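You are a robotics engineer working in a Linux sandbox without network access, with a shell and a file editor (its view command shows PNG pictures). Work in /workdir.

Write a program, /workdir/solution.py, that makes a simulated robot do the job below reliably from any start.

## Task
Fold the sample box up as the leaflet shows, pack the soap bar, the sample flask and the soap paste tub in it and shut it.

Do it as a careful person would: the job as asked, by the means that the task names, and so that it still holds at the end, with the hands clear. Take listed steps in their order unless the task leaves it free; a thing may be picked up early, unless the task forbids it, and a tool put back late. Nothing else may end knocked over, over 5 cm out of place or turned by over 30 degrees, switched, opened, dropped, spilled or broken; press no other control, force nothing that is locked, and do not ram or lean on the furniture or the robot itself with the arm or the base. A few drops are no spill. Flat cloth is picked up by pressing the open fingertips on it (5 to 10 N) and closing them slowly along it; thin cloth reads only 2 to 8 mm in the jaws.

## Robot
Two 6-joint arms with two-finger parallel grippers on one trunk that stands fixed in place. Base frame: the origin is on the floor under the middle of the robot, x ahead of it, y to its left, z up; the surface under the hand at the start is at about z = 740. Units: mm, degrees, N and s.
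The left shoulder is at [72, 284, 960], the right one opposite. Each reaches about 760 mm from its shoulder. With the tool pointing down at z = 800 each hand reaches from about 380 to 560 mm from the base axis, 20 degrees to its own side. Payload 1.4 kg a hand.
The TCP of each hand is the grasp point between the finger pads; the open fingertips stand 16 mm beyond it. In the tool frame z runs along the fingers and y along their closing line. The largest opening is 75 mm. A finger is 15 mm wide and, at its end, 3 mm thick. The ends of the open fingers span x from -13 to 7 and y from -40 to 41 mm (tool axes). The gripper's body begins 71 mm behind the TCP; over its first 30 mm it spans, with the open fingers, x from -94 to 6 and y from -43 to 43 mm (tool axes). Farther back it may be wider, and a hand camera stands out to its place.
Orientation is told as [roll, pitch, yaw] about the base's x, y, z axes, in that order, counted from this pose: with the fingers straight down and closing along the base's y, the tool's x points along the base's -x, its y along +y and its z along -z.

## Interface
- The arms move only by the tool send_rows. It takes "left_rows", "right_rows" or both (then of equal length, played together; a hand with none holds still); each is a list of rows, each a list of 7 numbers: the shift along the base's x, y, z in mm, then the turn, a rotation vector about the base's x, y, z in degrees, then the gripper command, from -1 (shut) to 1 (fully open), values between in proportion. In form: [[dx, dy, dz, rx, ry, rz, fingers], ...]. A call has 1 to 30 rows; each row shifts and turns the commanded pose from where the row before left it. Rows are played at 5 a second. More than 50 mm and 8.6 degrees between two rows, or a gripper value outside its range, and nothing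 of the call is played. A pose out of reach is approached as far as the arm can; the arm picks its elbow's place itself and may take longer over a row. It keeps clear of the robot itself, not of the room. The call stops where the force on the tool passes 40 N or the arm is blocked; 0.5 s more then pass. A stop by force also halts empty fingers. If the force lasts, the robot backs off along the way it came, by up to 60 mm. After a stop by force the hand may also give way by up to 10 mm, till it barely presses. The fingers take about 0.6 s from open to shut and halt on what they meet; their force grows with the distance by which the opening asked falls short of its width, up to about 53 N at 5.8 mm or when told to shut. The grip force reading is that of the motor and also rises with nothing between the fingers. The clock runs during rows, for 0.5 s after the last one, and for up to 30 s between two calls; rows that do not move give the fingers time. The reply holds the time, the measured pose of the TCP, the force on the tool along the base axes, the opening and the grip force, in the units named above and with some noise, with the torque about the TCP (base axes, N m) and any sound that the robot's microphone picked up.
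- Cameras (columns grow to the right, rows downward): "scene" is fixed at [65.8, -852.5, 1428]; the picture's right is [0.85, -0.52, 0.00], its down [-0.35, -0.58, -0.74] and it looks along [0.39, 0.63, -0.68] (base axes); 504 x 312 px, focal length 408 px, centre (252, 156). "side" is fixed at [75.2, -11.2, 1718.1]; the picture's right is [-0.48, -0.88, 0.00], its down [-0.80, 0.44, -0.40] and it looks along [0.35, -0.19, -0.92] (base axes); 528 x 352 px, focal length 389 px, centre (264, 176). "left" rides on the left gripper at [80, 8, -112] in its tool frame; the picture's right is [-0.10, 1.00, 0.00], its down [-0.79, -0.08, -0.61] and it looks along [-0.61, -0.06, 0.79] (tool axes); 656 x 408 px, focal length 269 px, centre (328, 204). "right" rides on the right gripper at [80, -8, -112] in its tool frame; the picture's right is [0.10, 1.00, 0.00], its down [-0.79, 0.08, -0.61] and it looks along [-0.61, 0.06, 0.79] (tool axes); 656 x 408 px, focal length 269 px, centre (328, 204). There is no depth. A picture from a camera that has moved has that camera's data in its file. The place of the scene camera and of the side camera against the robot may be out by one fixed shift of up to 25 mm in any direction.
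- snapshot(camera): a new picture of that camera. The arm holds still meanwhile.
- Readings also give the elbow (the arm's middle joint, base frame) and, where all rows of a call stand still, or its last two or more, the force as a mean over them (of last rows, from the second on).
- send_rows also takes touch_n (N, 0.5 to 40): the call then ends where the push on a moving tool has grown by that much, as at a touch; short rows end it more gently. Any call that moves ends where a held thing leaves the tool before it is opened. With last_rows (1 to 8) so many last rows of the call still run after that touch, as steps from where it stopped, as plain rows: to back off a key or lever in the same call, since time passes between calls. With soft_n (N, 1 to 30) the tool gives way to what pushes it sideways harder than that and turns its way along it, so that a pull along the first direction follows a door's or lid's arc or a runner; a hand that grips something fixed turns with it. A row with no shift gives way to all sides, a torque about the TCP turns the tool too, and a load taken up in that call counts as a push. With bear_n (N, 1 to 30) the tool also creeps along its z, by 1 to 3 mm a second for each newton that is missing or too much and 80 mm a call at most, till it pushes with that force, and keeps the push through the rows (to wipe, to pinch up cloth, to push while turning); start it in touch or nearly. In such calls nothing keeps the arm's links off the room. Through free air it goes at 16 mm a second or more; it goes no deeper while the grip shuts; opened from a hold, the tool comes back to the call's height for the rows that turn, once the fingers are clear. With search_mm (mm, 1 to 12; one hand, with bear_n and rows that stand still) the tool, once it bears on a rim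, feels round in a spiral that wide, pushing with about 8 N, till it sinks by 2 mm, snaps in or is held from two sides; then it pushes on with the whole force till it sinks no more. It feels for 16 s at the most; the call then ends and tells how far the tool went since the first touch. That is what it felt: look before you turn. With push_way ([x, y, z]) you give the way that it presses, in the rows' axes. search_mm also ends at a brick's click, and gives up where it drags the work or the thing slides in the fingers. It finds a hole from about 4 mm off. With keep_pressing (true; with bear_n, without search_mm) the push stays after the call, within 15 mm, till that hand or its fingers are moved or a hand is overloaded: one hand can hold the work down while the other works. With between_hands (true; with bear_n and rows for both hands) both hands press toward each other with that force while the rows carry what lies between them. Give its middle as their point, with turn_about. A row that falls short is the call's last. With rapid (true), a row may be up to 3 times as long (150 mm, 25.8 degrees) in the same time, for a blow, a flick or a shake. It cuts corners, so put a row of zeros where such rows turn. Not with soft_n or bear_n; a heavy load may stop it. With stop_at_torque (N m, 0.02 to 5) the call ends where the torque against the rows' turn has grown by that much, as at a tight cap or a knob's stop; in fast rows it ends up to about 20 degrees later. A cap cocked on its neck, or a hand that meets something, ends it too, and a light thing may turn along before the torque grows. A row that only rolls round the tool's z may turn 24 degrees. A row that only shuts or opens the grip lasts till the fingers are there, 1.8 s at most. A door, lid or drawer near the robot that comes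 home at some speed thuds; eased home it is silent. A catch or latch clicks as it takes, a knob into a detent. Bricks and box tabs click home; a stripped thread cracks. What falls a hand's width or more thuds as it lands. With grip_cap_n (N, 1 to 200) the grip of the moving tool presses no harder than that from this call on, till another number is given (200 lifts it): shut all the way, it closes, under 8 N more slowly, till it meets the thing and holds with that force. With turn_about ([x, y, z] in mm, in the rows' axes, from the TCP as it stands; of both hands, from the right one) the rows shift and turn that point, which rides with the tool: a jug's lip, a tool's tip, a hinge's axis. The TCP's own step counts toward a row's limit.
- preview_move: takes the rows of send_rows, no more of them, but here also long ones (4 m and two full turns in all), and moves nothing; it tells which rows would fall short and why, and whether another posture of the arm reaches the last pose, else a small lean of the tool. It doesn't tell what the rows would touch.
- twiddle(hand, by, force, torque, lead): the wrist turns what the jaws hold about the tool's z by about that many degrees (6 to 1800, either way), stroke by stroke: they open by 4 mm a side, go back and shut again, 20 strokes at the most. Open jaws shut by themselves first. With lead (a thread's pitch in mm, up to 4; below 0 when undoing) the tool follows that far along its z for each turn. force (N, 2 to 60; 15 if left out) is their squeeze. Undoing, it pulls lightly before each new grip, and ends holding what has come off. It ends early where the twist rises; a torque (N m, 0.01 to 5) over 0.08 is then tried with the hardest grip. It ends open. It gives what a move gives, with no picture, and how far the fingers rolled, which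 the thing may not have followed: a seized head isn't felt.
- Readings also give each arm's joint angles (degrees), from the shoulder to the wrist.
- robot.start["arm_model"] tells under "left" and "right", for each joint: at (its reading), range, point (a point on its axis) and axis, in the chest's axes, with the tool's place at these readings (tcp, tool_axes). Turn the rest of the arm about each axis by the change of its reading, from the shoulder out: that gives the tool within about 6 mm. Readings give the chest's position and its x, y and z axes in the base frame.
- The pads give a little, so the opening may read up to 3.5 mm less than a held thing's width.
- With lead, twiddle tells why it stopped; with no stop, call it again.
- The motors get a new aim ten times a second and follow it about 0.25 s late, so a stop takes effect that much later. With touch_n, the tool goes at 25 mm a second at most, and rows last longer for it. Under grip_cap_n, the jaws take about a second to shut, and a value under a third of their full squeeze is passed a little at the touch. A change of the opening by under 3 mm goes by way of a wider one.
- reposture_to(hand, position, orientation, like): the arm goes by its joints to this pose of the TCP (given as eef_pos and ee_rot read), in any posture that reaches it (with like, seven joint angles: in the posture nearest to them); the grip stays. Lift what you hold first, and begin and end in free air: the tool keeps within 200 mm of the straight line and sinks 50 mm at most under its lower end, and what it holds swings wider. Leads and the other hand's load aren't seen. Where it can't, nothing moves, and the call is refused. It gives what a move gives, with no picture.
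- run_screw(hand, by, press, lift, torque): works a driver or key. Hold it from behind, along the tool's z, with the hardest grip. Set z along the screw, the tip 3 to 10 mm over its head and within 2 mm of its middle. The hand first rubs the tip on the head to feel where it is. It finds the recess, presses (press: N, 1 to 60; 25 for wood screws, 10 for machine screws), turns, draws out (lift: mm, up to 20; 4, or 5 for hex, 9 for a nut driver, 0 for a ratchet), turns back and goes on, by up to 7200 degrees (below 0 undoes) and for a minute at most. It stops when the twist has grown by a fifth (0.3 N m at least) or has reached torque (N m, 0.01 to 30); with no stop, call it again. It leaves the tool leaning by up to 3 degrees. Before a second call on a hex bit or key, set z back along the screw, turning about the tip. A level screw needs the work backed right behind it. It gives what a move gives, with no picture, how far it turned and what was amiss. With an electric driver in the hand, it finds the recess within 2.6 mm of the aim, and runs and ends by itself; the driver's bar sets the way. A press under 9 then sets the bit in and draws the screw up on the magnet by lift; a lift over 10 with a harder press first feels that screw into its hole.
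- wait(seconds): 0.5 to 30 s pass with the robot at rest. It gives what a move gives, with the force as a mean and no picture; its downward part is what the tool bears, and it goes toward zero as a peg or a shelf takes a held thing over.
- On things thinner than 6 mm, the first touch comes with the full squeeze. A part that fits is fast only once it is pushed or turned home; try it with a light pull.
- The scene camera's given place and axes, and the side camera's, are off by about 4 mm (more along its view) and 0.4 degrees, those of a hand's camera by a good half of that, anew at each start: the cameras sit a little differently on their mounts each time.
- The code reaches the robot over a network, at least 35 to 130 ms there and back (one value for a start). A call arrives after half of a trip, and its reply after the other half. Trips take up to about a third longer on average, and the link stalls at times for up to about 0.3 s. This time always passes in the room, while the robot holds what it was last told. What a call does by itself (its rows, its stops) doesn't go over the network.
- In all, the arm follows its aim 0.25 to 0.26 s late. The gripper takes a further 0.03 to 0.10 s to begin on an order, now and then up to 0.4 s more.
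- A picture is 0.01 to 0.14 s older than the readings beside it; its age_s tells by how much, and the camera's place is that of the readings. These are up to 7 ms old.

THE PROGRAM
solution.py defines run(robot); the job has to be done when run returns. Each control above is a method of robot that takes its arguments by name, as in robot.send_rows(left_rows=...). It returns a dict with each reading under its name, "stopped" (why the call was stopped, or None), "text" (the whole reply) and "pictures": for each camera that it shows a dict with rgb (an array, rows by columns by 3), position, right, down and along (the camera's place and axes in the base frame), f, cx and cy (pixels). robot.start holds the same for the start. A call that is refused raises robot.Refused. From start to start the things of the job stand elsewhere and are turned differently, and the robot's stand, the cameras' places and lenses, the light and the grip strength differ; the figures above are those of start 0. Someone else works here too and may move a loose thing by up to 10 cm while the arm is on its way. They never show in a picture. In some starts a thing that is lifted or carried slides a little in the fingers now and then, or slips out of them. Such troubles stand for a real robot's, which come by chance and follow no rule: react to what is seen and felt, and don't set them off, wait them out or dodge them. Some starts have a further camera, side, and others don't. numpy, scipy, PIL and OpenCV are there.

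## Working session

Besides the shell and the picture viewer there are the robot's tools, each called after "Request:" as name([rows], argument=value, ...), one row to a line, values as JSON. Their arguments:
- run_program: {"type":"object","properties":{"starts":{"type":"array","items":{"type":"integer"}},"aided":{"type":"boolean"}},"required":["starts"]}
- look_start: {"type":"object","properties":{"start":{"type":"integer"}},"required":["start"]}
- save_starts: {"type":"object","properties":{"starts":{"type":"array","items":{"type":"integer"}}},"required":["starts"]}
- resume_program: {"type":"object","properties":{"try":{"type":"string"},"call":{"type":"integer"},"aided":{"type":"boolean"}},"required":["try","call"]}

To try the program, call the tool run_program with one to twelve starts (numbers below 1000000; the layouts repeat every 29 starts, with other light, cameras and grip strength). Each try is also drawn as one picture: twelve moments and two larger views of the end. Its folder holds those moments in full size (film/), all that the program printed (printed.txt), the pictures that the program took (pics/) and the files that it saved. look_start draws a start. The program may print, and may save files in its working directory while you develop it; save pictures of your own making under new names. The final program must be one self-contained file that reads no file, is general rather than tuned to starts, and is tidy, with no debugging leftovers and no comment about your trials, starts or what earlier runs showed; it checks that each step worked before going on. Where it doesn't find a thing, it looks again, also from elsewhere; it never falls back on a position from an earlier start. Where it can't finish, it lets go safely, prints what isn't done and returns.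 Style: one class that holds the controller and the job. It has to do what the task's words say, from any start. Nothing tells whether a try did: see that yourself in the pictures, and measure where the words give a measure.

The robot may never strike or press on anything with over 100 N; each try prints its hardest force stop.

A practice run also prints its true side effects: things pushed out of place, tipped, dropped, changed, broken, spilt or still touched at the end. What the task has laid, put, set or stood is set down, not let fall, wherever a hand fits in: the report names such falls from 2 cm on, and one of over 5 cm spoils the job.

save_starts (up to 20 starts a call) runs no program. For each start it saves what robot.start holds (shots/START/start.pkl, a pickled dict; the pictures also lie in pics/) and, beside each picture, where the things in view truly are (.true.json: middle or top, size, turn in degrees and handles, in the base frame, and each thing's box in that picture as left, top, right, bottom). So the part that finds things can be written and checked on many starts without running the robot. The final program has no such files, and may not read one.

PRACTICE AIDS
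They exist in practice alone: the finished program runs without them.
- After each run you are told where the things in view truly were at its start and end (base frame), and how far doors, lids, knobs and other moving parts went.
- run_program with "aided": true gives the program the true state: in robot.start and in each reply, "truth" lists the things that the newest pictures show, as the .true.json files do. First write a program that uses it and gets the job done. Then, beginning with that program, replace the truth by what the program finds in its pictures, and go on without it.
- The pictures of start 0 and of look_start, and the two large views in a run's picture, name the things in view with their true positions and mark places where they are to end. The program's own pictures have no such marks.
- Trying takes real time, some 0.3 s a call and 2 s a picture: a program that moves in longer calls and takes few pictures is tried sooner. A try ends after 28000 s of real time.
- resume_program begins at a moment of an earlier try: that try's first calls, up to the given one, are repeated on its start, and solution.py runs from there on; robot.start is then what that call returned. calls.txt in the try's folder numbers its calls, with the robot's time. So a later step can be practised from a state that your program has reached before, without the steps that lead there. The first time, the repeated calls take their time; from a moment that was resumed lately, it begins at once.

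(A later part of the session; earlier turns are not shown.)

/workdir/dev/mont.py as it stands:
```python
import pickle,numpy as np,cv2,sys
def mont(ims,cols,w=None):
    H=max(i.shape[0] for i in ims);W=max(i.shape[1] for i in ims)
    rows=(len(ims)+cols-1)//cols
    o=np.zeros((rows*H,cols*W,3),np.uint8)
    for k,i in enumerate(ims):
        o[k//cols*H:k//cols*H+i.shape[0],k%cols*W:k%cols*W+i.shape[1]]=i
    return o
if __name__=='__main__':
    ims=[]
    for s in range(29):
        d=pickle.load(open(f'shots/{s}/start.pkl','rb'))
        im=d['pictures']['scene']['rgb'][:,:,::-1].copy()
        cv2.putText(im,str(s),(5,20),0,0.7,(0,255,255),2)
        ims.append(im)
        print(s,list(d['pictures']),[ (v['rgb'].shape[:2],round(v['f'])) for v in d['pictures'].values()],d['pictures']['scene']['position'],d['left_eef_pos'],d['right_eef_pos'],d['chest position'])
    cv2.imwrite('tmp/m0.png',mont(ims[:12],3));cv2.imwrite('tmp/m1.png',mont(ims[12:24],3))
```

```bash
cd /workdir; cat src/48_lid.py src/25_track.py; cat dev/devtail.py dev/all.py dev/st
```

```text
    def lid_sweep(self):
        return np.concatenate([self.card_points(LID[1:], {"back wall": angle}) for angle in np.linspace(self.angles["back wall"], 90, 9)[1:]])

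    def open_stroke(self):
        """Jaws on a wing that take the lid up and half way back; the wing pivots between the pads as far as the hand lags."""
        angles, crease = np.array([0, 0, 16, 32, 48, 67, 48, 32, 32]), self.crease("back wall")
        poses = crease @ turn(EX, angles - self.angles["back wall"]) @ inverse(crease) @ shift(0, 0, np.r_[30, np.zeros(7), 40])
        grips, costs = (np.concatenate(part) for part in zip(*(self.pinch_grips(name, (-15, 15)) for name in WINGS)))
        lags = np.array([[0], [0.3], [0.6]])
        pivots = shift(0, 0, -10) @ turn(EY, (-lags * np.sign(grips[:, 0, 1]))[..., None] * angles) @ shift(0, 0, 10)
        grips, costs = np.concatenate(grips[:, None] @ pivots), np.concatenate(costs / 2 + lags)
        blocks = self.loose_blocks(self.box, (*WINGS, *SAMPLES), -9)
        clear = ((clearance(hand_balls(self.box @ grips, 30), blocks) > 5) & (grips[..., 2, 2] < -0.72)).all(1)
        return make_stroke([np.eye(4)], [0], (grips[clear], costs[clear]), [(pose, 30, FREE) for pose in poses], LID, sweep=self.lid_sweep())

    def raise_lid(self, way):
        self.approach(way, way.keys[0], 30)
        self.go(way, np.eye(4), speed=40)
        self.grip(way.hand, 0, grip_cap_n=16)
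        self.check_card(way.hand)
        self.go(way, *way.keys[2:6], push=1.8 * EZ)
        self.note(self.robot.wait(seconds=10))
        self.go(way, *way.keys[6:8])
        self.grip(way.hand, 30, grip_cap_n=200)
        self.go(way, way.keys[8])
        self.angles["back wall"] = 22

    @staticmethod
    def lid_key(angle, sprung):
        """A key with the shut fingers behind the lid, which stands at an angle to the table.

        A lid that has sprung open is met near its crease, so that the back wall comes up with it.
        """
        wall = min(angle, np.interp(angle, (100, 157), (50, 90)) if sprung else 90)
        inset = np.interp(angle, (90, 140, 157), (135, 100, 75) if sprung else (40, 60, 75))
        lid = turn(EX, wall) @ shift(0, 49, 0) @ turn(EX, angle - wall)
        tip = carry(lid, (0, 153, -3.5)) - carry(turn(EX, max(70, angle)), inset * EY)
        push = carry(turn(EX, np.interp(angle, (20, 60, 100, 160), (70, 70, 100, 170))), np.interp(angle, (60, 135), (1.5, 2.2)) * EZ)
        return shift(*tip[:2], max(tip[2], 4)) @ turn(EX, -35), 0, push

    def lid_keys(self):
        """The keys that push the lid up and over, and those that take it on down once the other hand has left the box."""
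        _, y, z = self.edge("lid")
        first = min(np.degrees(np.arctan2(z, y - 81.5)) - 2, 75)
        return [[self.lid_key(angle, self.angles["lid"] > 25) for angle in angles] for angles in (np.linspace(first, 126, 49), range(127, 158))]

    @staticmethod
    def tuck_key(lid, flap, force=0, width=WIDE_FORK):
        """A key with one fingertip on the flap and the other on the lid."""
        edge = shift(0, 0, 49) @ turn(EX, lid) @ shift(0, 152.9, 0)
        front = carry(edge @ turn(EX, flap), (0, 27, -CARD / 2))
        tilt = lid - 180 + np.degrees(np.arcsin((carry(inverse(edge), front)[2] + CARD / 2) / width))
        return shift(*front) @ turn(EX, tilt) @ shift(0, width / 2, 0), width, (0, force, -1.5)

    def soap_key(self):
        return shift(22 * np.sign(self.lying("soap bar")[0, 3]), -106, 23.5) @ turn(EX, 33)

    def shut_stroke(self):
        lean, yaw = grid(range(-30, 31, 15), range(0, 181, 30))
        grips = turn(EY, lean) @ turn(EZ, yaw) @ DOWN, (lean / 30) ** 2
        up, down = self.lid_keys()
        keys = [(shift(0, 30, 10) @ up[0][0], 0, FREE), *up[::16], down[-1],
                (shift(0, 30, 80) @ turn(EX, -25), 0, FREE), (shift(0, 8, 2) @ turn(EX, -25), 0, -HOLD * EZ)]
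        return make_stroke([self.crease("back wall")], [0], grips, keys, LID + EARS[2:], sweep=self.lid_sweep())

    def tuck_stroke(self):
        keys = [(shift(0, 0, 45) @ self.soap_key(), 0, FREE), (self.soap_key(), 0, -14 * EZ),
                (shift(0, -10, 25) @ self.tuck_key(157, 60, 0, FORK)[0], FORK, FREE), self.tuck_key(157, 60, 0, FORK),
                self.tuck_key(170, TUCK, 6, FORK), self.tuck_key(160, TUCK, 8), (shift(0, -146 + FORK / 2, 52), FORK, -8 * EZ),
                (shift(0, -146 + FORK / 2, 85), FORK, FREE)]
        return make_stroke([self.crease("back wall")], [0], jaw_grips(), keys, LID + FRONT + tuple(SAMPLES), 3)

    def lower_lid(self, way, fork):
        """Pushes the lid over while the other hand holds the box down, and lets that hand take it over."""
        up, down = self.lid_keys()
        self.approach(fork, shift(0, 0, 45) @ self.soap_key(), 0)
        self.press(fork, self.soap_key(), 14)
        self.come_to(way, shift(0, 30, 10) @ up[0][0], 0)
        self.go(way, up[0][0])
        self.follow(way, up)
        self.go(fork)
        self.go(fork, shift(0, -30, 45) @ self.soap_key())
        self.angles.update({"back wall": 90, "lid": 36})
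        self.travel(fork.hand, REST)
        self.follow(way, down)
        self.settle(way.hand, 2.5)
        first = self.tuck_key(157, self.angles["lid flap"], 0, FORK)[0]
        self.angles["lid"] = 67
        self.come_to(fork, shift(0, -10, 25) @ first, FORK)
        self.go(fork, shift(0, 0, 12) @ first)
        self.settle(fork.hand, 2)
        self.go(fork, first, push=-1.5 * EZ, speed=20)
        self.go(way, shift(0, 15, 15) @ down[-1][0])

    def back_up_box(self, way):
        """Stands the shut fingers on the mat behind the back wall; gives how far the box can still go back."""
        stand = turn(EX, -25)
        stand = shift(0, 2.5 - tip_corner(stand @ way.grip, -EY)[1], -CARD / 2 - tip_corner(stand @ way.grip, -EZ)[2]) @ stand
        self.go(way, shift(0, 15, 80) @ stand, shift(0, 6, 20) @ stand)
        self.press(way, stand, HOLD)
        return np.clip(tip_corner(self.reached(way) @ way.grip, -EY)[1] - CARD / 2, 0, 6)

    def tuck_flap(self, fork, force):
        """Bends the flap in with the flat of a finger and leads it past the front wall; comes back where it doesn't go in."""
        bend = [self.tuck_key(*part) for part in np.linspace((157, self.angles["lid flap"], 0), (160, TUCK, force), 24)]
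        lower = [self.tuck_key(lid, TUCK, force) for lid in np.linspace(160, 170, 20)]
        self.follow(fork, bend)
        level = shift(0, 0, (bend[-1][0] - self.reached(fork))[2, 3])
        self.follow(fork, [(level @ key, *rest) for key, *rest in lower])
        tucked = (self.reached(fork) - lower[-1][0])[2, 3] < 5.5
        if not tucked:
            self.follow(fork, (bend + lower)[::-1])
        return tucked

    def shut_lid(self, way):
        fork, widths = way.hold, np.linspace(FORK, WIDE_FORK, 8)
        self.lower_lid(way, fork)
        fork.base = fork.base @ shift(0, self.back_up_box(way), 0)
        self.follow(fork, [self.tuck_key(157, self.angles["lid flap"], 0, width) for width in widths])
        if any(self.tuck_flap(fork, force) for force in (7.5, 9, 10)):
            self.follow(fork, [self.tuck_key(170, TUCK, width / 10, width) for width in widths[::-1]])
            self.go(fork, shift(0, -158 + FORK / 2, 57), push=-2 * EZ, speed=15)
            for force in range(2, 14):
                self.go(fork, shift(0, -152 + FORK / 2, 52), push=-force * EZ, speed=15)
                if carry(self.reached(fork), FORK / 2 * EY)[2] < 49.5:
                    break
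            self.note(self.robot.wait(seconds=20))
            self.angles.update({"back wall": 88, "lid": 92, "lid flap": 88})
        self.go(fork)
        self.go(fork, shift(0, 0, 33) @ self.reached(fork), speed=30)
        self.go(way)
        self.go(way, shift(0, 25, 70) @ self.reached(way))

    # ---- keeping track

    def in_sight(self, hand, q, points):
        """Which points of the box a hand's camera sees past its fingers and the robot's body, and how near they are."""
        view, cameras = self.robot.start["pictures"][hand], self.pose_at(hand, q) @ self.arms[hand].mount
        points, eyes = carry(self.box, points), cameras[:, None, :3, 3]
        x, y, z = np.moveaxis(carry(inverse(cameras), points), -1, 0)
        past = points + (eyes - points) * (800 - points[:, 2:]) / (eyes - points)[..., 2:]
        seen = ((np.abs(x) * view["f"] < 0.92 * view["cx"] * z) & (np.abs(y) * view["f"] < 0.9 * view["cy"] * z)
                & (y < 0.9 * np.maximum(np.abs(x) - 0.3 * z, 0) - 0.16 * z) & (np.minimum(past, 2 * past - points)[..., 0] > 165))
        return seen * np.interp(z, (150, 400), (1, 0.6)) * np.interp(unit(eyes - points)[..., 2], (0.4, 0.85), (0.3, 1))

    def view_of(self, points, weights, distances, least=0):
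        """The picture of the hand that can see most of some points of the box, and which of them it shows."""
        stroke, choices = view_stroke(np.average(points, 0, weights), distances), []
        for hand in HANDS:
            if ways := self.ways_for(hand, stroke, self.box):
                sights = self.in_sight(hand, np.array([way.q[0] for way in ways]), points)
                choices += [(sight @ weights * (1 - way.cost / 15), way, sight) for way, sight in zip(ways, sights)]
        worth, way, sight = max(choices, key=lambda choice: choice[0], default=(0, None, None))
        if worth <= least:
            return [], False
        self.travel(way.hand, way.q[0], 75)
        view = self.look(way.hand)
        self.travel(way.hand, REST)
        return [view], sight > 0

    def box_state(self):
        return np.r_[self.box[:2, 3], heading(self.box), list(self.angles.values())]

    def track_box(self, views, margins):
        """Fits the box to views, seeking it farther off where need be; gives how sure the fit is."""
        fixed = FRONT + SIDES if self.locked else ()
        margins, fits = {name: margins[name] for name in PANELS if name in margins and name not in fixed}, []
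        for reach in (20, 112):
            if not fits or fits[0][1] < 0.6:
                fits.append(fit_box(views, self.box_state(), margins, reach))
        state, sure = max(fits, key=lambda fit: fit[1] + 0.15 * (fit is fits[0]))
        if sure > 0.35:
            self.put_box(on_table(*state[:3]))
            self.angles.update({name: angle for name, angle in zip(PANELS, state[3:]) if name not in fixed})
        return sure

    def observe(self, focus=()):
        """Finds where the box and the samples are and how the panels stand, most closely those in focus."""
        for wanted in (0.75, 0.5, 0):
            views, margins = [self.look("scene")], dict.fromkeys(focus, 12)
            self.track_box(views, dict.fromkeys(focus, 40))
            before, points = self.box, self.card_points()
            weights = np.repeat([1 / len(PANELS) + (name in focus) / max(len(focus), 1) for name in PANELS], len(points) // len(PANELS))
            for least in (0, 0.13 * weights.sum()):
                view, shown = self.view_of(points, weights, (200, 260, 320), least)
                views, weights = views + view, np.where(shown, 0.05, 1) * weights
            sure = self.track_box(views, dict.fromkeys(SIDES + EARS + LID[2:], 40) | margins)
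            if sure > wanted and np.linalg.norm(gap(before, self.box)) < 40:
                break
            focus = (*focus, "front wall", "back wall")
        for view in views:
            self.spot_samples(view)

    def sight_sample(self, name, view):
        """A sample's pose as a view shows it, and the share of its silhouette that bears this out."""
        fits = [fit_sample(name, view, patch) for patch in sample_patches(name, view, self.table)]
        pose, share = max(fits, key=lambda fit: fit[1], default=(np.eye(4), 0))
        turned = heading(inverse(pose) @ self.items.get(name, pose))
        return pose @ turn(EZ, turned if name == "soap paste tub" else 180 * round(turned / 180)), share

    def spot_samples(self, view):
        """Notes the samples that a view shows for the first time, or clearly in another place."""
        for name in SAMPLES:
            pose, share = self.sight_sample(name, view)
            moved = np.linalg.norm(gap(self.items.get(name, np.eye(4)), pose))
            if share > 0.5 and moved > (np.linalg.norm((view["pose"] - pose)[:3, 3]) / 60 if share > 0.8 else 40):
                self.items[name] = pose

    def track_sample(self, name, view):
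        pose, share = self.sight_sample(name, view)
        if share > 0.35:
            self.items[name] = pose
        return share > 0.35

    def check_sample(self, name, view):
        """Sets a sample's place right across the line of sight; it must still be near where it was."""
        pose, share = self.sight_sample(name, view)
        step, ray = gap(self.items[name], pose), unit((pose - view["pose"])[:3, 3])
        step[:3] -= ray * (step[:3] @ ray)
        if share < 0.2 or np.linalg.norm(step) > 14:
            raise InterruptedError("it is not where it was")
        self.items[name] = nudge(self.items[name], step * (1, 1, 0, 1, 1, 1))

    def find_sample(self, name):
        """Looks closely at a sample where it was last seen, then all over the mat."""
        x, y = grid((-330, -130), (-300, -100, -450, 150, 380))
        spots = [self.lying(name)[:3, 3]] if name in self.items else []
        for spot in spots + list(carry(inverse(self.box) @ self.table, np.c_[x, y, 0 * x])):
            for _ in range(2):
                views, _ = self.view_of(spot + 55 * COMPASS, np.ones(len(COMPASS)), (170, 220, 280, 340))
                for view in views:
                    self.spot_samples(view)
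                if not views or not self.track_sample(name, views[0]):
                    break
                if np.linalg.norm(spot - (spot := self.lying(name)[:3, 3])) < 40:
                    return
        raise InterruptedError(f"the {name} is not to be seen")


import pickle, time, os, sys
DRY=globals().get('DRY');MODE='guard'
np.set_printoptions(precision=1, suppress=True, linewidth=200)
SH={'inner wall':'iw','wall top':'wt','front wall':'fw','back wall':'bw','lid':'lid','lid flap':'flap','left side':'Ls','right side':'Rs','left front ear':'Lfe','right front ear':'Rfe','left back ear':'Lbe','right back ear':'Rbe','left lid wing':'Lw','right lid wing':'Rw'}
class Link:
    def __init__(s, robot, owner): s.r=robot; s.o=owner; s.start=robot.start; s.Refused=robot.Refused
    def __getattr__(s, name):
        def call(**k):
            try: r=getattr(s.r,name)(**k)
            except s.Refused as e: s.o.p('!! refused',name,str(e)[:150]);raise
            s.o.calls+=1
            if 'truth' in r:
                s.o.seen=r['truth']
                for t in r['truth']: s.o.T[t['name'].replace('sample box ','')]=t
            if r.get('stopped') or 'out of reach' in r['text']: s.o.p(s.o.calls,'stop',(r['stopped'] or '')[8:200],*[l[:150] for l in r['text'].split('\n') if 'reach' in l],*['w%.1f g%.0f'%(r[h+'_width'],r[h+'_gripper_force']) for h in HANDS],s.o.truth())
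            return r
        return call
class Dev(BoxPacker):
    def __init__(s, robot, state=None):
        s.calls=0; s.T={}; s.seen=robot.start.get('truth',[])
        for t in s.seen: s.T[t['name'].replace('sample box ','')]=t
        if state: s.__dict__.update(pickle.loads(state)); s.robot=Link(robot,s)
        else: super().__init__(Link(robot,s))
        s.log=open('log.txt','w')
        for a in s.arms.values(): a.__dict__.setdefault('load',np.zeros((0,3)));a.push=np.r_[a.push,0,0][:6]
    def p(s,*a): print(*a,file=s.log,flush=True)
    def mark(s,name):
        pickle.dump({k:v for k,v in s.__dict__.items() if k not in('robot','log','fit')},open(f'state_{name}.pkl','wb'))
        s.p('MARK',name,'call',s.calls)
    def truth(s):
        o=[]
        for t in s.seen:
            n=t['name'].replace('sample box ','')
            if n in SH and (abs(t['now'])>0.5 or (SH[n]+'=')[:3] in getattr(s,'told',{})): o.append('%s=%.0f'%(SH[n],t['now']+1e-3))
            if n in SAMPLES or 'leaflet' in n: o.append('%s(%d %d %d y%d t%d)'%(n[-3:],*t['centre'],t['yaw'],t['tilt']))
            if t['name']=='sample box': o.append('box(%d %d %d y%d t%d)'%(*t['centre'],t['yaw'],t['tilt']))
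        new=[x for x in sorted(o) if s.__dict__.setdefault('told',{}).get(x[:3])!=x];s.told.update({x[:3]:x for x in new})
        return ' '.join(new)
    def true_place(s):
        b=s.T['sample box'];return np.array([*b['centre'][:2],b['yaw']])
    def play(s,tracks,**k):
        for h,t in tracks.items():
            m=min(leeway(q) for q,*_ in t)
            if m<2: s.p('!! leeway',h,round(m),min((q for q,*_ in t),key=leeway))
            assert m>-5
        q0={h:s.read_joints(h) for h in tracks}
        try: return super().play(tracks,**k)
        finally:
            with open('moves.pk','ab') as f:
                for h in tracks: a=s.arms[h];pickle.dump((h,sys._getframe(1).f_code.co_name,q0[h],s.read_joints(h),joints_for(h,a.sent@shift(0,0,TIP)),a.way,a.push,a.aim-s.true_joints(h),len(tracks[h])),f)
            r=s.reading;B=inverse(s.box) if s.box is not None else np.eye(4)
            extra=[l for l in r['text'].split('\n') if not l.startswith(('left_','right_','chest','clock','left joints','right joints')) and 'mean' not in l and 'stops so far' not in l]
            s.p(s.calls,r['clock'],*['%s aim%s e%s F%s w%.1f g%.0f'%(h[0].upper(),(B@s.aim(h))[:3,3].round().astype(int),gap(B@s.aim(h),B@s.tip(h))[:3],(B[:3,:3]@r[h+'_ft_force']).round().astype(int),r[h+'_width'],r[h+'_gripper_force']) for h in tracks],*extra,s.truth())
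    def look(s,camera):
        v=super().look(camera)
        pickle.dump(dict({k:x for k,x in v.items() if k not in('image','mat','hidden','covered','plain','edges')},angles=s.angles,T=s.T,seen=s.seen,box=s.box,arms=s.arms,reading={k:x for k,x in s.reading.items() if k!='pictures'}),open('v%03d_%s.pkl'%(s.calls,camera),'wb'))
        v['file']='v%03d_%s.pkl'%(s.calls,camera);s.p(s.calls,'look',camera,s.truth())
        return v
    def find_mount(s,*a):
        if not DRY: super().find_mount(*a)
    def fit_blank(s,view,guess,reach):
        if DRY: return guess,0,0
        t=time.process_time();o=super().fit_blank(view,guess,reach);s.p('  fit_blank seen',o[2],gap(guess,o[0]),'%.1fs'%(time.process_time()-t));return o
    def calibrate(s):
        super().calibrate();s.p('  calib',s.box_state()[:3],*[s.arms[h].error[:6] for h in HANDS])
    def survey(s):
        super().survey()
        for x in s.sightings: del x.view
        s.scene_pose=1
        if s.T: s.off=s.box@inverse(on_table(*s.true_place()))
        s.p('  survey',s.scene_shift,gap(np.eye(4),s.table),list(s.items))
    def compare(s,tag,guard):
        if not s.T or not hasattr(s,'off'): return s.p('  vis',tag,s.box_state().round().astype(int),*[s.lying(n)[:3,3].round() for n in s.items])
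        B=s.off@on_table(*s.true_place());e=gap(np.eye(4),inverse(B)@s.box)[[0,1,5]]
        t={n:s.T[n]['now'] if n in s.T and not(s.locked and n in FRONT+SIDES) else s.angles[n] for n in PANELS};d={n:s.angles[n]-t[n] for n in PANELS}
        d['inner wall']+=d.pop('wall top')+d['front wall'];d['lid']+=d['back wall']
        it={n:(s.items[n][:3,3]-carry(s.off,s.T[n]['centre'])) for n in s.items if n in s.T}
        bad=guard and (np.abs(e).max()>9 or max(map(abs,d.values()))>13)
        s.p('!! vision' if bad else '  vis',tag,e,*['%s=%.0f(%.0f)'%(SH[n],s.angles[n],t[n]) for n in d if guard and abs(d[n])>3],*['%s%s'%(n[-3:],x.round()) for n,x in it.items() if guard and np.abs(x).max()>8])
        if bad and MODE=='guard': s.put_box(B);s.angles.update(t)
    def observe(s,*a):
        t=time.process_time();super().observe(*a);s.compare('obs %.0fs'%(time.process_time()-t),1)
    def check_box(s,w):
        try: super().check_box(w)
        finally: s.compare('chk',0)
    def track_box(s,views,m):
        pickle.dump(([v['file'] for v in views],s.box_state(),m,s.locked),open('tracks.pk','ab'))
        q=super().track_box(views,m);s.p('  sure %.2f'%q,len(views));return q
    def track_sample(s,name,view):
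        P,q=s.sight_sample(name,view);s.p('  sample',name,'%.2f'%q,P[:3,3]-carry(getattr(s,'off',np.eye(4)),s.T[name]['centre']) if name in s.T else '')
        return super().track_sample(name,view)
    def check_sample(s,name,view):
        P,q=s.sight_sample(name,view);t=carry(getattr(s,'off',np.eye(4)),s.T[name]['centre']) if name in s.T else 0;b=s.items[name]
        try: super().check_sample(name,view)
        finally: s.p('  chks',name,'%.2f'%q,*(x[:3,3]-t for x in (b,P,s.items[name])))
    def transfer(s,n,w): show(s,w);super().transfer(n,w)
    def prepare(s,*a,**k):
        t=time.process_time();w=super().prepare(*a,**k);show(s,w);return w
    def slide_box(s,t):
        s.p('=to',gap(np.eye(4),inverse(s.table)@t[-1])[[0,1,5]].round());super().slide_box(t)
    def check_card(s,h):
        if not DRY: super().check_card(h)
    def attempt(s,words,method,arguments):
        s.n=getattr(s,'n',0)+1;s.p('== STEP',s.n,words);t=time.process_time()
        def m(*a):
            try: method(*a)
            except InterruptedError as e: s.p('!! failed',e);raise
        super().attempt(words,m,arguments);s.mark(str(s.n));s.p('cpu %.0f'%(time.process_time()-t))
        s.tr=getattr(s,'tr',[])+[words]
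        if s.n>=globals().get('LAST',99) or s.tr.count(words)>=globals().get('MAXTRY',4)+('ear' in words) or time.time()>BUILT+globals().get('MINUTES',60)*60: raise SystemExit
def retruth(c):
    if not hasattr(c,'off'): c.off=c.box@inverse(on_table(*c.true_place()))
    c.box=c.off@on_table(*c.true_place())

def trueroom(c):
    for n in ('soap bar','sample flask','soap paste tub'):
        if n in c.T:
            t=c.T[n];c.items[n]=getattr(c,'off',np.eye(4))@shift(*t['centre'])@turn(EZ,t['yaw'])
def show(c,w):
    for x in (w,getattr(w,'hold',None)):
        if x: R=(x.base@x.grip);c.p('  way',x.hand,'cost %.2f'%x.cost,'base',x.base[:3,3],'z',R[:3,2],'x',R[:3,0])
def setroom(c,tb):
    P=c.table=on_table(*tb)
    c.room=furniture(P,10)
def trueangles(c):
    for n in PANELS:
        if n in c.T: c.angles[n]=c.T[n]['now']
def run(robot):
    if time.time()>BUILT+900 and not STATE: return print('late')
    c=Dev(robot,STATE)
    if STATE: c.survey=lambda:None
    t=time.time()
    try: c.work()
    except SystemExit: pass
    finally: c.p('END began %.0f real %.0f cpu %.0f'%(t-BUILT,time.time()-t,time.process_time()))
#!/bin/bash
# dev/st run_start step [last] : log of one step
awk -v a="$2" -v b="${3:-$2}" '$0~"^== STEP "a" "{f=1} f{print} $0~"^MARK "b" "{exit}' /workdir/runs/$1/log.txt | sed "s/  */ /g;s/\[ /[/g;s/ \]/]/g;s/ aim//" | grep -vE "look|^cpu" | awk '/^[0-9]+ [0-9.]+ /{$2=""}{print}'| cut -c1-${W:-150}
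```

```bash
cd /workdir; for s in "32 13" "35 11" "68 12" "47 11"; do set -- $s; echo "=== $1"; W=190 dev/st 087_start$1 $2 | grep -v ' w7[45]\.\|sure' | tail -22; done
```

```text
=== 32
 vis chk [0.7 1.2 0.4]
457  L[0 30 10] e[2. -3.8 1.2] F[-4 -3 1] w0.1 g44
458  L[0 30 10] e[5.9 0. 0.6] F[3 1 -2] w0.1 g44
459  L[0 30 10] e[-4.3 -1.7 0.4] F[2 1 -2] w0.1 g45
460  L[0 30 4] e[-2.3 0.5 0.2] F[-2 -1 6] w0.1 g44 box(387 227 741 y-20 t0)
461  L[0 30 4] e[-1.8 2.1 -1.7] F[-1 -1 14] w0.1 g45
462  L[0 30 4] e[-2.1 2. -2.7] F[-1 -1 23] w0.1 g44
463  R[45 -192 33] e[-3. -2.3 -1.7] F[0 0 2] w0.0 g42
 vis chk [1.6 0.6 0.5]
465  R[45 -192 8] e[-3.5 -0.9 -1.7] F[-1 1 2] w0.0 g41
466  R[45 -192 8] e[0.2 -0.1 -0.4] F[0 1 2] w0.0 g42
467  R[45 -168 8] e[2.6 -8.2 -2.5] F[-1 -6 4] w0.0 g42 iw=31
469  R[45 -89 66] e[1.8 8.8 16.4] F[-1 -9 4] w57.3 g0 fw=58 iw=57 wt=9
470  R[45 -74 50] e[-0.6 27.8 30.2] F[0 -4 8] w57.0 g0 Lfe=90 Ls=82 Rfe=90 fw=90 iw=67 wt=11
!! failed the inner wall did not roll
471  L[-1 30 4] e[-2.4 0.1 -0.2] F[-1 0 6] w0.1 g45 Lfe=91 Rfe=91
472  R[45 -74 50] e[0.9 28.3 32.5] F[-1 -1 6] w57.0 g0 fw=91
473  R[113 -561 309] e[1.2 0.6 4.3] F[-1 -1 -4] w57.1 g0 Lfe=90 Rfe=89 box(390 225 741 y-18 t0) fw=48 iw=38 wt=1
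474  L[5 41 38] e[5.7 0.5 -0.3] F[0 0 -2] w0.1 g44
475  L[-134 66 310] e[2.9 -1.5 3.4] F[2 0 2] w0.1 g44
 vis obs 9s [-5.6 0.7 1.]
MARK 13 call 482
=== 35
 vis chk [1. -1.5 0.8]
430  L[65 -192 8] e[-0.1 3.8 1.4] F[0 0 2] w0.0 g44
431  L[65 -192 8] e[0.3 -2.4 0.6] F[2 2 1] w0.0 g45
432  L[65 -192 8] e[0.3 0.8 0.3] F[3 3 1] w0.0 g45
433  L[65 -168 8] e[2.9 -12.4 -1.7] F[-2 -7 -1] w0.0 g45 iw=24
435  L[65 -89 66] e[1.9 12. 2.3] F[-3 -4 -1] w57.8 g0 Rfe=90 box(397 26 741 y150 t0) fw=90 iw=39 wt=8
436  L[65 -74 50] e[2.9 9.7 -3.5] F[-1 -1 5] w57.1 g1 Lfe=92 Rfe=92 fw=91 iw=68 wt=14
437  L[65 -68 36] e[13.8 4. -13.8] F[0 -1 0] w49.5 g11 Lfe=89 Ls=85 Rfe=87 Rs=85 fw=70 iw=104 wt=9
438  L[65 -71 25] e[14.2 4.9 -4.1] F[-2 -8 9] w44.2 g57 Lfe=88 Ls=87 Rs=87 fw=72 iw=115 wt=1
439  L[65 -78 22] e[14. 6.2 2.9] F[0 -11 13] w45.3 g29 Lfe=90 Rfe=88 bw=1 fw=73 iw=111 wt=4
440  L[65 -78 22] e[14. 6.2 3.1] F[0 -11 14] w45.3 g30
441  L[65 -78 22] e[14.1 6.3 3.] F[0 -11 13] w45.5 g56 Rs=86
!! failed the inner wall did not come down
442  L[65 -78 22] e[12.9 6.6 4.5] F[1 -10 6] w45.5 g57 box(396 26 742 y150 t0)
443  L[65 -78 22] e[12.9 -1.6 6.3] F[3 -3 7] w59.4 g0 Rfe=87 box(396 26 741 y151 t0) bw=0 iw=110 wt=5
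444  R[6 35 6] e[1.1 6.1 -2.] F[1 5 10] w0.2 g41 Lfe=89
445  L[71 -78 39] e[5.9 -1.2 -0.7] F[-3 -1 -1] w59.5 g0 Ls=83 Rs=84 box(397 26 741 y150 t0) fw=72 iw=99
446  L[259 -220 311] e[3.3 1.5 1.9] F[-2 -1 3] w59.4 g0 Rs=83 fw=50 iw=64 wt=1
447  R[-5 54 32] e[-2. -0. 1.5] F[-1 -4 -3] w0.2 g41 box(397 26 742 y150 t0)
448  R[-87 373 312] e[0.7 0.9 1.1] F[1 0 -3] w0.2 g40
 vis obs 5s [-2.6 1.1 0.8]
MARK 11 call 455
=== 68
 vis chk [3.7 -0.3 -0.2]
440  R[45 -192 8] e[-0.7 -5.6 -3.5] F[-3 -4 2] w0.0 g38
441  R[45 -192 8] e[2.5 3.6 2.5] F[-1 -4 2] w0.0 g38
442  R[45 -192 8] e[-0. 0.2 0.] F[0 0 2] w0.0 g38
443  R[45 -168 8] e[-0.9 -13. -5.7] F[-2 -6 3] w0.0 g38 iw=19 wt=-1
445  R[45 -89 66] e[0. 1.7 2.6] F[-1 -7 3] w57.2 g1 fw=59 iw=27 wt=3
446  R[45 -74 50] e[-4.5 -27.9 -29.6] F[2 -6 4] w57.5 g1 Rfe=77 Rs=83 fw=18 iw=39 wt=6
447  R[45 -68 36] e[-8. -36.8 -26.6] F[1 -10 12] w47.9 g1 Rfe=69 fw=16 iw=43 wt=8
448  R[45 -71 25] e[-8.9 -40.8 -22.1] F[-1 -12 13] w36.6 g4 Rfe=64 Rs=84 fw=18 iw=49 wt=11
449  R[45 -78 22] e[-9. -28.9 1.1] F[-2 -11 14] w19.4 g20 Rfe=66 Rs=62 fw=51 iw=31 wt=12
450  R[45 -78 22] e[-8.9 -27.8 2.4] F[-1 -6 17] w17.5 g26 Rfe=67 Rs=60 fw=53 iw=29 wt=11
451  R[45 -78 22] e[-8.5 -4.1 12.] F[0 -4 16] w2.5 g24 Lfe=90 Rfe=89 Rs=50 box(335 244 741 y-10 t0) fw=89 iw=-1 wt=-2
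!! failed the inner wall did not come down
452  L[2 32 6] e[4.8 3. 0.2] F[-3 3 6] w0.1 g43 Rfe=90 fw=90
453  R[45 -78 22] e[-7.5 -3.2 14.3] F[-3 -11 5] w2.5 g24
454  R[45 -78 22] e[-7.1 -4.3 14.1] F[1 3 9] w17.2 g1 Rfe=95 fw=81 iw=7 wt=-1
455  R[42 -78 40] e[-3.6 -6.9 0.6] F[3 5 -1] w17.1 g0 Rfe=91 fw=78 iw=10 wt=0
457  R[60 -583 312] e[0.5 -0.9 0.3] F[1 0 3] w16.8 g0 Rfe=85 Rs=68 box(335 243 741 y-10 t0) fw=48 iw=14 lid=0 wt=1
458  L[-9 51 32] e[3.3 0.6 0.6] F[1 -2 -2] w0.1 g43
459  L[-57 92 312] e[-0.3 -0.2 3.1] F[-1 2 -3] w0.1 g43
 vis obs 8s [-0.3 -1.1 0.1] iw=7(14) bar[7. 24. 0.]
MARK 12 call 466
=== 47
409  L[65 -192 33] e[4. 0.2 -1.] F[1 -1 1] w0.0 g39
 vis chk [0.5 -0.3 0.7]
411  L[65 -192 8] e[3. 0.7 0.3] F[0 0 2] w0.0 g38
412  L[65 -192 8] e[-1. -1.4 -0.1] F[0 -1 3] w0.0 g39
413  L[65 -168 8] e[0.7 -12.9 -0.6] F[-1 -7 0] w0.0 g39 iw=24
415  L[65 -89 66] e[2. 8.3 3.2] F[-5 -4 -1] w58.0 g0 fw=87 iw=41 wt=8
416  L[65 -74 50] e[3.3 7.8 -0.6] F[-2 -2 5] w57.3 g2 Lfe=92 Rfe=93 fw=91 iw=63 wt=13
417  L[65 -68 36] e[4.4 4.7 -0.1] F[-3 -3 6] w47.2 g2 Lfe=91 Ls=80 Rfe=92 iw=92 wt=10
418  L[65 -71 25] e[4.8 4.3 4.2] F[-2 -3 10] w33.3 g38 Lfe=90 Ls=83 Rfe=90 fw=90 iw=112 wt=14
419  L[65 -78 22] e[5.1 8.9 4.9] F[2 -1 6] w27.4 g25 Ls=84 Rs=85 fw=89 iw=114 wt=27
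420  L[65 -78 22] e[5.2 6.5 4.5] F[2 -1 8] w23.1 g24 Ls=85 iw=116 wt=31
421  L[65 -78 22] e[4.8 1.9 4.5] F[1 -1 7] w12.3 g41 Ls=87 Rs=87 fw=90 iw=124 wt=45
!! failed the inner wall did not come down
422  L[65 -78 22] e[3.7 -0.5 5.6] F[2 -1 -2] w8.3 g46 fw=91 wt=54
423  L[65 -78 22] e[2.7 2.5 6.3] F[2 0 1] w22.5 g1 Ls=88 Rs=88 fw=89 iw=111 wt=42
424  R[-4 34 6] e[1.5 2.1 -2.5] F[2 3 4] w0.1 g43 Ls=87 Rs=87 box(412 25 741 y154 t0) iw=110 wt=41
425  L[71 -78 39] e[-2.4 2.9 -1.5] F[-4 0 -3] w22.5 g3 Lfe=89 Rfe=89 box(413 28 745 y155 t2) bw=3 fw=88 wt=39
426  L[232 -239 306] e[2.8 -0.1 3.3] F[-2 1 2] w22.2 g0 Ls=83 Rs=83 box(413 33 742 y157 t0) bw=-0 fw=52 iw=69 lid=-1 wt=24
427  R[6 53 32] e[1.1 -2.8 2.9] F[-1 -2 -2] w0.1 g43
428  R[-46 386 311] e[-0.7 -3.1 4.3] F[0 -1 -2] w0.1 g43
 vis obs 15s [1.6 -0. 0.6]
MARK 11 call 435
```

```bash
cd /workdir; for s in "087_start30 11" "087_start33 10" "087_start37 13" "087_start48 12"; do set -- $s; echo "=== $1"; W=170 dev/st $1 $2 | grep -A12 ' -168 ' | cut -c5- | head -11;  W=170 dev/st $1 $2 | grep 'way' | tail -2; done; ls runs | grep -E '^08[3-7]'
```

```text
=== 087_start30
 R[-65 -168 8] e[-3.7 -10.5 0.6] F[2 -6 -1] w0.0 g42 iw=25 wt=0
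 R[-65 -89 66] e[-4.3 11.7 3.1] F[4 -4 0] w58.1 g0 Rfe=89 box(347 13 741 y36 t0) fw=87 iw=39 wt=8
 R[-65 -74 50] e[-3.1 12.2 -0.8] F[0 -1 6] w57.3 g2 Lfe=91 Rfe=91 fw=91 iw=62 wt=14
 R[-65 -68 36] e[-3.2 6.3 -12.5] F[3 -2 2] w48.4 g1 iw=108 wt=12
stop in row 10 (right hand): the held thing left the tool; the commanded pose is now the measured one w0.2 g46 w36.6 g3 Lfe=90 Ls=85 Rfe=90 Rs=85 fw=90 iw=119 wt=22
stop (right hand): the held thing left the tool; the commanded pose is now the measured one w0.2 g46 w37.6 g8 Ls=86 Rs=86 lid=0
 L[2 38 7] e[-0.7 4.9 -4.2] F[0 -1 10] w0.2 g46 box(345 14 741 y36 t0) iw=124 wt=16
 L[2 38 7] e[-0.4 6. -5.4] F[3 -1 14] w0.2 g46
 R[-69 -64 15] e[0. 0. 0.] F[1 0 1] w36.2 g3
 R[-65 -78 22] e[-3.8 6.2 -11.4] F[3 1 0] w15.4 g16 Ls=87 Rs=87 fw=91 iw=125 lid=-0 wt=44
 R[-65 -78 22] e[-3.6 3.2 -11.8] F[3 0 0] w9.5 g22 iw=124 wt=54
 way right cost 4.67 base [0. -81.5 1.4] z [0. 0. -1.] x [-1. 0. 0.]
 way left cost 4.03 base [0. 35. 2.8] z [-0.4 -0.7 -0.6] x [0.9 -0.2 -0.4]
=== 087_start33
 R[-45 -168 8] e[-2.6 -11.6 -1.2] F[2 -7 -1] w0.1 g39 iw=21
 R[-45 -89 66] e[0.5 8.1 5.2] F[0 -2 4] w57.4 g1 fw=83 iw=41 wt=8
 R[-45 -74 50] e[0.1 8.9 1.5] F[0 -1 6] w57.6 g1 Lfe=91 Rfe=91 fw=91 iw=60 wt=12
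 R[-45 -68 36] e[1.2 4. -7.1] F[-2 -2 5] w47.8 g1 Lfe=90 Rfe=89 fw=88 iw=105
 R[-45 -71 25] e[1.1 6.1 -5.6] F[-2 0 7] w36.6 g5 Ls=85 Rfe=90 Rs=85 fw=90 iw=122 wt=14
 R[-45 -78 22] e[1.2 4. -8.] F[-2 -1 4] w15.5 g16 Ls=87 Rs=87 fw=91 iw=124 wt=43
 R[-45 -78 22] e[1.2 0.8 -9.] F[-3 -1 4] w8.8 g27 wt=55
 R[-45 -78 22] e[1.2 0.7 -9.2] F[-2 -2 4] w8.3 g54 Ls=88 Rs=88 iw=123 wt=57
 R[-45 -78 22] e[2.1 1.3 -8.5] F[-1 0 0] w12.5 g7 wt=51
 R[-45 -78 10] e[1.6 2.2 2.6] F[-3 -2 3] w13.3 g4 fw=90 iw=121 wt=52
 R[-45 -78 10] e[0.6 2.1 0.5] F[-1 1 14] w13.3 g3 iw=120 wt=53
 way right cost 2.15 base [0. -81.5 1.4] z [0. 0. -1.] x [-1. 0. 0.]
 way left cost 1.18 base [0. 35. 2.8] z [-0. -0.6 -0.8] x [-0.5 0.7 -0.6]
=== 087_start37
 R[-65 -168 8] e[-1.9 -11. -1.4] F[3 -7 0] w0.1 g43 iw=25
 R[-65 -89 66] e[1. 9.6 5.4] F[4 -3 -1] w58.3 g0 Rfe=89 fw=87 iw=37 wt=7
 R[-65 -74 50] e[0.9 10.8 2.] F[1 0 6] w57.8 g1 Lfe=92 Rfe=92 fw=91 iw=57 wt=13
 R[-65 -68 36] e[-0.8 5.5 -7.8] F[0 -1 5] w48.0 g1 Lfe=90 Rfe=89 fw=89 iw=102
 R[-65 -71 25] e[-1.4 6.1 -4.3] F[-1 -2 8] w36.4 g6 Ls=84 Rfe=90 Rs=84 fw=90 iw=114 wt=19
 R[-65 -78 22] e[-0.5 7.6 -3.2] F[-3 1 8] w24.1 g21 Ls=86 Rs=86 iw=116 wt=36
 R[-65 -78 22] e[-0.5 3.3 -4.1] F[-3 -1 6] w15.6 g19 Ls=87 Rs=87 iw=122 wt=44
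 R[-65 -78 22] e[-0.6 0.3 -5.9] F[-2 1 6] w8.0 g51 Ls=88 Rs=88 fw=91 iw=123 wt=57
 R[-65 -78 22] e[-0.6 1.6 -5.5] F[0 2 2] w16.6 g1 fw=90 iw=119 wt=49
 R[-65 -78 10] e[-1.4 2.1 5.] F[-7 -1 2] w13.2 g3 iw=121 wt=52
 R[-65 -78 10] e[-3.1 2.3 0.8] F[-5 0 14] w13.2 g3 iw=120 wt=53
 way right cost 4.94 base [0. -81.5 1.4] z [0. 0. -1.] x [-1. 0. 0.]
 way left cost 2.95 base [0. 35. 2.8] z [-0. -0.6 -0.8] x [0.5 0.7 -0.6]
=== 087_start48
 L[65 -168 8] e[3.2 -11.2 -1.2] F[-2 -5 -1] w0.0 g41 iw=29 wt=0
 L[65 -89 66] e[3.2 8.8 4.7] F[-2 -5 0] w57.8 g0 Rfe=89 fw=87 iw=45 wt=8
 L[65 -74 50] e[4.5 8.1 -1.5] F[0 -1 5] w57.7 g1 Lfe=91 Rfe=91 fw=91 iw=72 wt=13
 L[65 -68 36] e[11.4 2.6 -9.2] F[-2 -2 1] w46.5 g3 Lfe=90 Rfe=89 fw=89 iw=112 wt=11
stop in row 10 (left hand): the held thing left the tool; the commanded pose is now the measured one w37.0 g6 w0.0 g41 Ls=85 Rfe=90 Rs=85 fw=90 iw=119 wt=18
 R[4 36 2] e[-0.5 2.1 -1.1] F[0 0 10] w0.0 g41 iw=120
 R[4 36 2] e[-0.3 4.3 -2.4] F[2 4 20] w0.0 g41 wt=17
 L[77 -68 21] e[-0.1 -0. -0.] F[0 -1 1] w36.4 g4
 L[65 -78 22] e[12.2 2. -6.9] F[-5 1 3] w18.0 g25 Ls=87 Rs=87 fw=91 iw=124 wt=40
 L[65 -78 22] e[11.6 0.3 -7.1] F[-5 -1 3] w14.1 g23 wt=47
 L[65 -78 22] e[11.5 -1.8 -7.] F[-8 1 3] w8.8 g58 Ls=88 iw=123 wt=57
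 way left cost 5.24 base [0. -81.5 1.4] z [-0.3 -0. -0.9] x [0.9 0. -0.3]
 way right cost 0.68 base [0. 35. 2.8] z [-0. -0.3 -0.9] x [1. -0. 0.]
083_start4
084_start0
084_start1
084_start11
084_start13
084_start17
084_start2
084_start23
084_start3
085_start0
085_start1
085_start11
085_start13
085_start17
085_start18
085_start2
085_start23
085_start3
085_start4
086_start0
086_start17
086_start18
086_start3
086_start34
086_start39
086_start4
086_start46
087_start30
087_start31
087_start32
087_start33
087_start35
087_start37
087_start41
087_start47
087_start48
087_start52
087_start54
087_start68
```

```bash
cd /workdir; cat dev/lib.py; cat dev/mv.py | head -30; W=170 dev/st 087_start32 14 | grep -A4 ' -168 ' | cut -c5-; W=170 dev/st 087_start32 13 | grep way;  W=170 dev/st 087_start68 12 | grep way; ls runs/087_start32/film | head -20
```

```text
import sys,pickle,glob,time,os;sys.path.insert(0,'/workdir/dev')
exec(compile(''.join(open(f).read() for f in sorted(glob.glob('/workdir/src/[0-8]*.py'))),'src','exec'))
open('/workdir/src','r') if 0 else None
from mont import mont
np.set_printoptions(precision=1, suppress=True, linewidth=200)
TR=pickle.load(open('/workdir/dev/true.pkl','rb'))
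def startviews(k):
    st=pickle.load(open(f'/workdir/shots/{k}/start.pkl','rb'))
    return st,{n:dict(v,image=v['rgb'].astype(np.float32),pose=frame(np.c_[v["right"],v["down"],v["along"]],v["position"])) for n,v in st['pictures'].items()}
exec(open('/workdir/dev/devtail.py').read())
TB=pickle.load(open('/workdir/dev/tables.pkl','rb'))
def offline(k):
    st=pickle.load(open(f'/workdir/shots/{k}/start.pkl','rb'))
    c=BoxPacker(SimpleNamespace(start=st));c.T=dict(TR[k][3]);c.T.pop('box folding leaflet',0);trueroom(c);setroom(c,TB[k]);c.box=on_table(*TR[k][:3])
    for a in c.arms.values(): a.aim=REST
    return c
def loadstate(d,m):
    c=BoxPacker.__new__(BoxPacker);c.__dict__.update(pickle.load(open(f'/workdir/runs/{d}/state_{m}.pkl','rb')));return c
_W={}
def loadview(f):
    d=os.path.dirname(f)
    if d not in _W: _W[d]=pickle.load(open(max(glob.glob(d+'/state_*.pkl'),key=os.path.getmtime),'rb'))
    v=pickle.load(open(f,'rb'));cam=f[:-4].split('_')[-1];v['cam']=cam;v['state']=_W[d]
    v['image']=v['rgb'].astype(np.float32)*(170/np.maximum(_W[d]['whites'].get(cam,np.array([170,170,170],np.float32)),60));return v
exec(open('/workdir/dev/lib.py').read())
d=glob.glob(f'runs/{sys.argv[1]}*')[0];fh=open(d+'/moves.pk','rb')
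for l in open(d+'/log.txt'):
    for _ in range(l.count(' aim[')):
        x=pickle.load(fh)
        if int(sys.argv[2])<=int(l.split()[0])<=int(sys.argv[3]): print(l.split()[0],x[0],'q',x[3],'sent-q',x[4]-x[3],'body %.0f %.0f'%tuple(clearance(arm_balls(x[0],q,58),BODY) for q in x[3:5]))
 R[45 -168 8] e[1.2 1.5 2.9] F[-1 -4 1] w0.0 g44
 R[45 -89 66] e[1.1 21.6 25.5] F[-2 -6 3] w57.1 g0 fw=76 iw=44 wt=3
 R[45 -74 50] e[-1.1 29. 29.9] F[0 -3 8] w56.7 g0 Rfe=90 fw=90 iw=70 wt=11
ailed the inner wall did not roll
 L[44 27 4] e[1.5 0.5 -0.3] F[1 -1 6] w0.1 g44 Lfe=91 Rfe=91 iw=71
 way right cost 5.14 base [0. -81.5 1.4] z [0.2 0. -1.] x [1. 0. 0.2]
 way left cost 1.29 base [0. 35. 2.8] z [-0.2 -0.3 -0.9] x [0.5 -0.8 0.2]
 way right cost 5.08 base [0. -81.5 1.4] z [0.2 0. -1.] x [1. 0. 0.2]
 way left cost 1.54 base [0. 35. 2.8] z [0.3 -0.6 -0.8] x [-0.9 -0.1 -0.3]
00_0s.png
01_52s.png
02_138s.png
03_231s.png
04_356s.png
05_614s.png
06_698s.png
07_919s.png
08_1065s.png
09_1232s.png
10_1452s.png
11_1468s.png
```

```bash
cd /workdir; python3 dev/mv.py 087_start32 462 472; echo; python3 dev/mv.py 087_start68 442 447; echo;  W=170 dev/st 087_start33 10 | grep -A3 ' -168 ' | cut -c1-5; grep -n "^4\(69\|70\|72\)" runs/087_start32/calls.txt | cut -c1-400
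```

```text
462 left q [-7.2 47.2 97.5 53.9 77.6 94.8] sent-q [-0.6  5.7  2.6 -8.7  8.3  0.7] body 34 36
463 right q [  55.9   29.5  125.6   -7.    91.8 -102.4] sent-q [ 0.2  1.1  0.5 -1.3  0.9 -1.1] body 31 30
465 right q [  55.7   34.4  125.9  -12.1   91.8 -103.2] sent-q [-0.3  1.   0.8 -1.5  0.3 -0.6] body 27 26
466 right q [  55.1   34.3  126.3  -13.3   91.7 -103.2] sent-q [-0.2  0.9  0.5 -0.7  0.3  0.9] body 27 26
467 right q [  56.1   37.1  119.8   -7.9   92.8 -102.1] sent-q [ 0.9  1.2 -1.3 -0.5  0.2  0.7] body 25 25
469 right q [ 58.3  37.2 103.5  -3.8  92.  -99.9] sent-q [ 0.8  2.3 -1.3 -0.9 -0.9  0.5] body 26 25
470 right q [ 59.2  42.3  98.2  -7.8  91.8 -99.6] sent-q [ 0.3  4.   1.4  5.8 -1.8  1.5] body 24 22
471 left q [-7.3 47.  97.4 54.6 76.7 94.6] sent-q [-0.5  1.3  0.9 -1.1  0.6 -0.6] body 34 35
472 right q [ 58.9  42.1  98.1  -7.8  92.3 -99.7] sent-q [0.2 2.1 0.7 3.5 0.5 1.2] body 24 23

442 right q [  55.3   34.7  125.3   -9.6   87.  -113.2] sent-q [0.5 1.  0.6 0.9 1.  0.9] body 27 26
443 right q [  56.6   37.3  119.9   -4.7   88.6 -111.4] sent-q [ 0.7  1.3 -1.8 -0.9  0.2  0.5] body 25 25
445 right q [  59.7   37.8  105.    -1.6   86.8 -107.9] sent-q [ 1.   1.4 -2.4 -0.5 -0.5  0.6] body 26 26
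446 right q [  60.5   44.2  101.5    3.4   88.9 -106.3] sent-q [ 0.9  1.8 -1.2 -2.9 -3.1  0.4] body 24 24
447 right q [  60.8   47.3   94.5   14.2   89.2 -108. ] sent-q [ 1.3  3.8 -0.9 -2.4 -2.2  0.4] body 23 24

325  
327  
328  
329  
469:469 1221.2 s send_rows
470:470 1224.0 s send_rows
472:472 1226.5 s send_rows
```

```bash
cd /workdir; W=170 dev/st 087_start47 12 | grep -v ' w7[45]\.\|sure' | tail -26 | head -20 | cut -c5-; echo;  W=170 dev/st 087_start35 12 | grep -A3 ' -168 ' | cut -c5-;  W=170 dev/st 087_start68 15 | grep -A3 ' -168 ' | cut -c5-
```

```text
 chk [-1. -0.3 0.8]
 R[-5 33 12] e[2.2 4.5 -0.2] F[2 2 3] w0.0 g43
 R[-5 33 12] e[-3.3 -1.8 2.8] F[2 3 2] w0.0 g43
 R[-5 33 12] e[-2.6 -1.6 2.] F[-1 0 1] w0.0 g43
 R[-5 33 6] e[1.7 3.9 -2.2] F[0 1 5] w0.0 g43 box(412 19 741 y164 t0) bw=0
 R[-5 33 6] e[2.9 5.2 -4.5] F[0 3 16] w0.0 g44 bw=1
 R[-5 33 6] e[5.4 8.2 -7.5] F[1 2 20] w0.0 g43
 L[65 -152 47] e[3.3 -0.1 -0.1] F[1 -1 1] w70.0 g0
 chk [-0.5 -0.8 0.1]
 L[65 -152 12] e[2.5 1. 7.4] F[1 -2 6] w69.9 g0
 L[65 -115 14] e[0.6 3.3 11.2] F[-3 -5 2] w70.0 g0 Lfe=93 Rfe=93 fw=91
 L[65 -68 36] e[2. -16.6 -3.4] F[-1 -10 10] w47.6 g0 Lfe=153 Ls=59 Rfe=153 Rs=59 fw=112 iw=55 wt=18
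 L[65 -69 30] e[2.2 -9. 2.7] F[0 -6 8] w42.4 g0 Lfe=159 Ls=49 Rfe=159 Rs=49 fw=120
 L[65 -71 25] e[2.3 -1.8 7.3] F[0 -4 11] w36.6 g0 Lfe=155 Ls=40 Rfe=155 Rs=40 fw=125
 L[65 -78 22] e[2. 20. 14.6] F[4 1 19] w3.1 g2 Lfe=151 Ls=35 Rfe=151 Rs=35 fw=128
 L[65 -78 22] e[1.8 22.4 15.] F[2 1 19] w0.0 g40
 L[65 -78 22] e[1.8 22.4 15.] F[4 0 18] w0.0 g39
ailed the inner wall did not come down
 L[65 -78 22] e[1. 21.1 16.9] F[4 1 11] w0.0 g39 Lfe=150 Ls=34 Rfe=150 Rs=34 fw=127
 R[-5 34 6] e[1.6 3.4 -3.1] F[1 4 6] w0.0 g43 bw=0

 L[65 -168 8] e[2.7 3.9 -1.] F[-4 -2 -2] w0.1 g45
 L[65 -89 66] e[5.3 11.4 9.2] F[-3 -4 2] w58.0 g0 fw=61 iw=81 wt=3
 L[65 -74 50] e[4.4 15.9 23.3] F[1 -3 19] w55.9 g0 Lfe=103 Ls=86 Rfe=112 Rs=88 fw=82 iw=102 wt=7
ailed the inner wall did not roll
 R[45 -168 8] e[-0.9 -0.9 -0.9] F[-1 -3 2] w0.1 g43
 R[45 -89 66] e[-1.6 10.6 9.4] F[0 -7 1] w58.2 g0 Ls=81 fw=71 wt=2
 R[45 -74 50] e[-4.2 17.9 22.3] F[-3 -8 12] w56.1 g0 Lfe=122 Ls=79 Rfe=109 fw=95
ailed the inner wall did not roll
```

```bash
cd /workdir; W=200 dev/st 087_start54 7 | grep -v ' w7[45]\.\|sure' | tail -18 | cut -c1-; W=200 dev/st 087_start54 8 | grep -v ' w7[45]\.\|sure' | head -18
```

```text
258  R[-94 0 30] e[1.2 0.5 -1.9] F[-1 -2 4] w2.5 g30 Ls=84 box(381 133 741 y67 t0)
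259  R[-105 -24 32] e[2.3 1.9 -2.7] F[3 0 -1] w2.5 g31 box(399 116 742 y67 t0) bw=-0
260  R[-105 -24 32] e[-0.6 1.8 -2.4] F[-1 1 -1] w2.5 g30 box(397 113 742 y67 t0)
261  R[-105 -24 32] e[-4.8 1. -2.3] F[-1 1 -2] w2.5 g30 Ls=85 box(396 107 742 y66 t0)
262  R[-105 -24 32] e[1.1 -1.7 -0.3] F[-2 2 0] w2.5 g31 Ls=84 box(402 112 743 y66 t1) bw=0
263  R[-105 -24 32] e[3.6 -2.8 0.9] F[-2 2 -1] w30.3 g0 Ls=83 box(402 113 741 y66 t0)
264  R[-105 -24 65] e[1. -2.4 1.3] F[1 1 -2] w30.3 g0
266  R[-460 -82 307] e[-1.4 3.6 0.3] F[2 -1 2] w30.3 g0
 vis obs 6s [-2.3 -0.9 -0.5]
 way right cost 2.87 base [-91.5 78.2 1.4] z [0.1 0.2 -1.] x [0. -1. -0.2]
 way left cost 3.07 base [45. 250. 2.8] z [-0.7 0.4 -0.6] x [0.5 0.9 0.]
274 stop left hand out of reach, approached as far as the arm can: row 18 (row 18: the arm would meet the robot's body; short by 25.0 mm and 0.0 degrees) w0.0 g44 w30.3 g0 
276  L[42 252 103] e[0. 0. 0.] F[0 -1 1] w0.0 g44
!! failed the arm was stopped on its way
277  R[-458 -82 307] e[1.3 0.8 -2.5] F[-2 1 -4] w30.3 g0
278  L[171 190 314] e[-2.9 2.1 -0.7] F[-1 -1 -2] w0.0 g44
 vis obs 3s [-2.2 -2.1 -0.5]
MARK 7 call 285
== STEP 8 fold the left back ear in
286 stop left hand out of reach, approached as far as the arm can: row 18 (row 18: the arm would meet the robot's body; short by 21.0 mm and 0.0 degrees) w0.1 g44 w30.3 g0 
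288  L[44 251 101] e[0. 0. 0.] F[1 -1 1] w0.1 g44
!! failed the arm was stopped on its way
289  R[-459 -82 307] e[1. 0.6 0.8] F[2 -2 2] w30.3 g0
290  L[171 191 314] e[-1.5 1.3 1.6] F[-1 0 -3] w0.1 g44
 vis obs 6s [-2.1 -0.8 -0.5]
MARK 8 call 297
```

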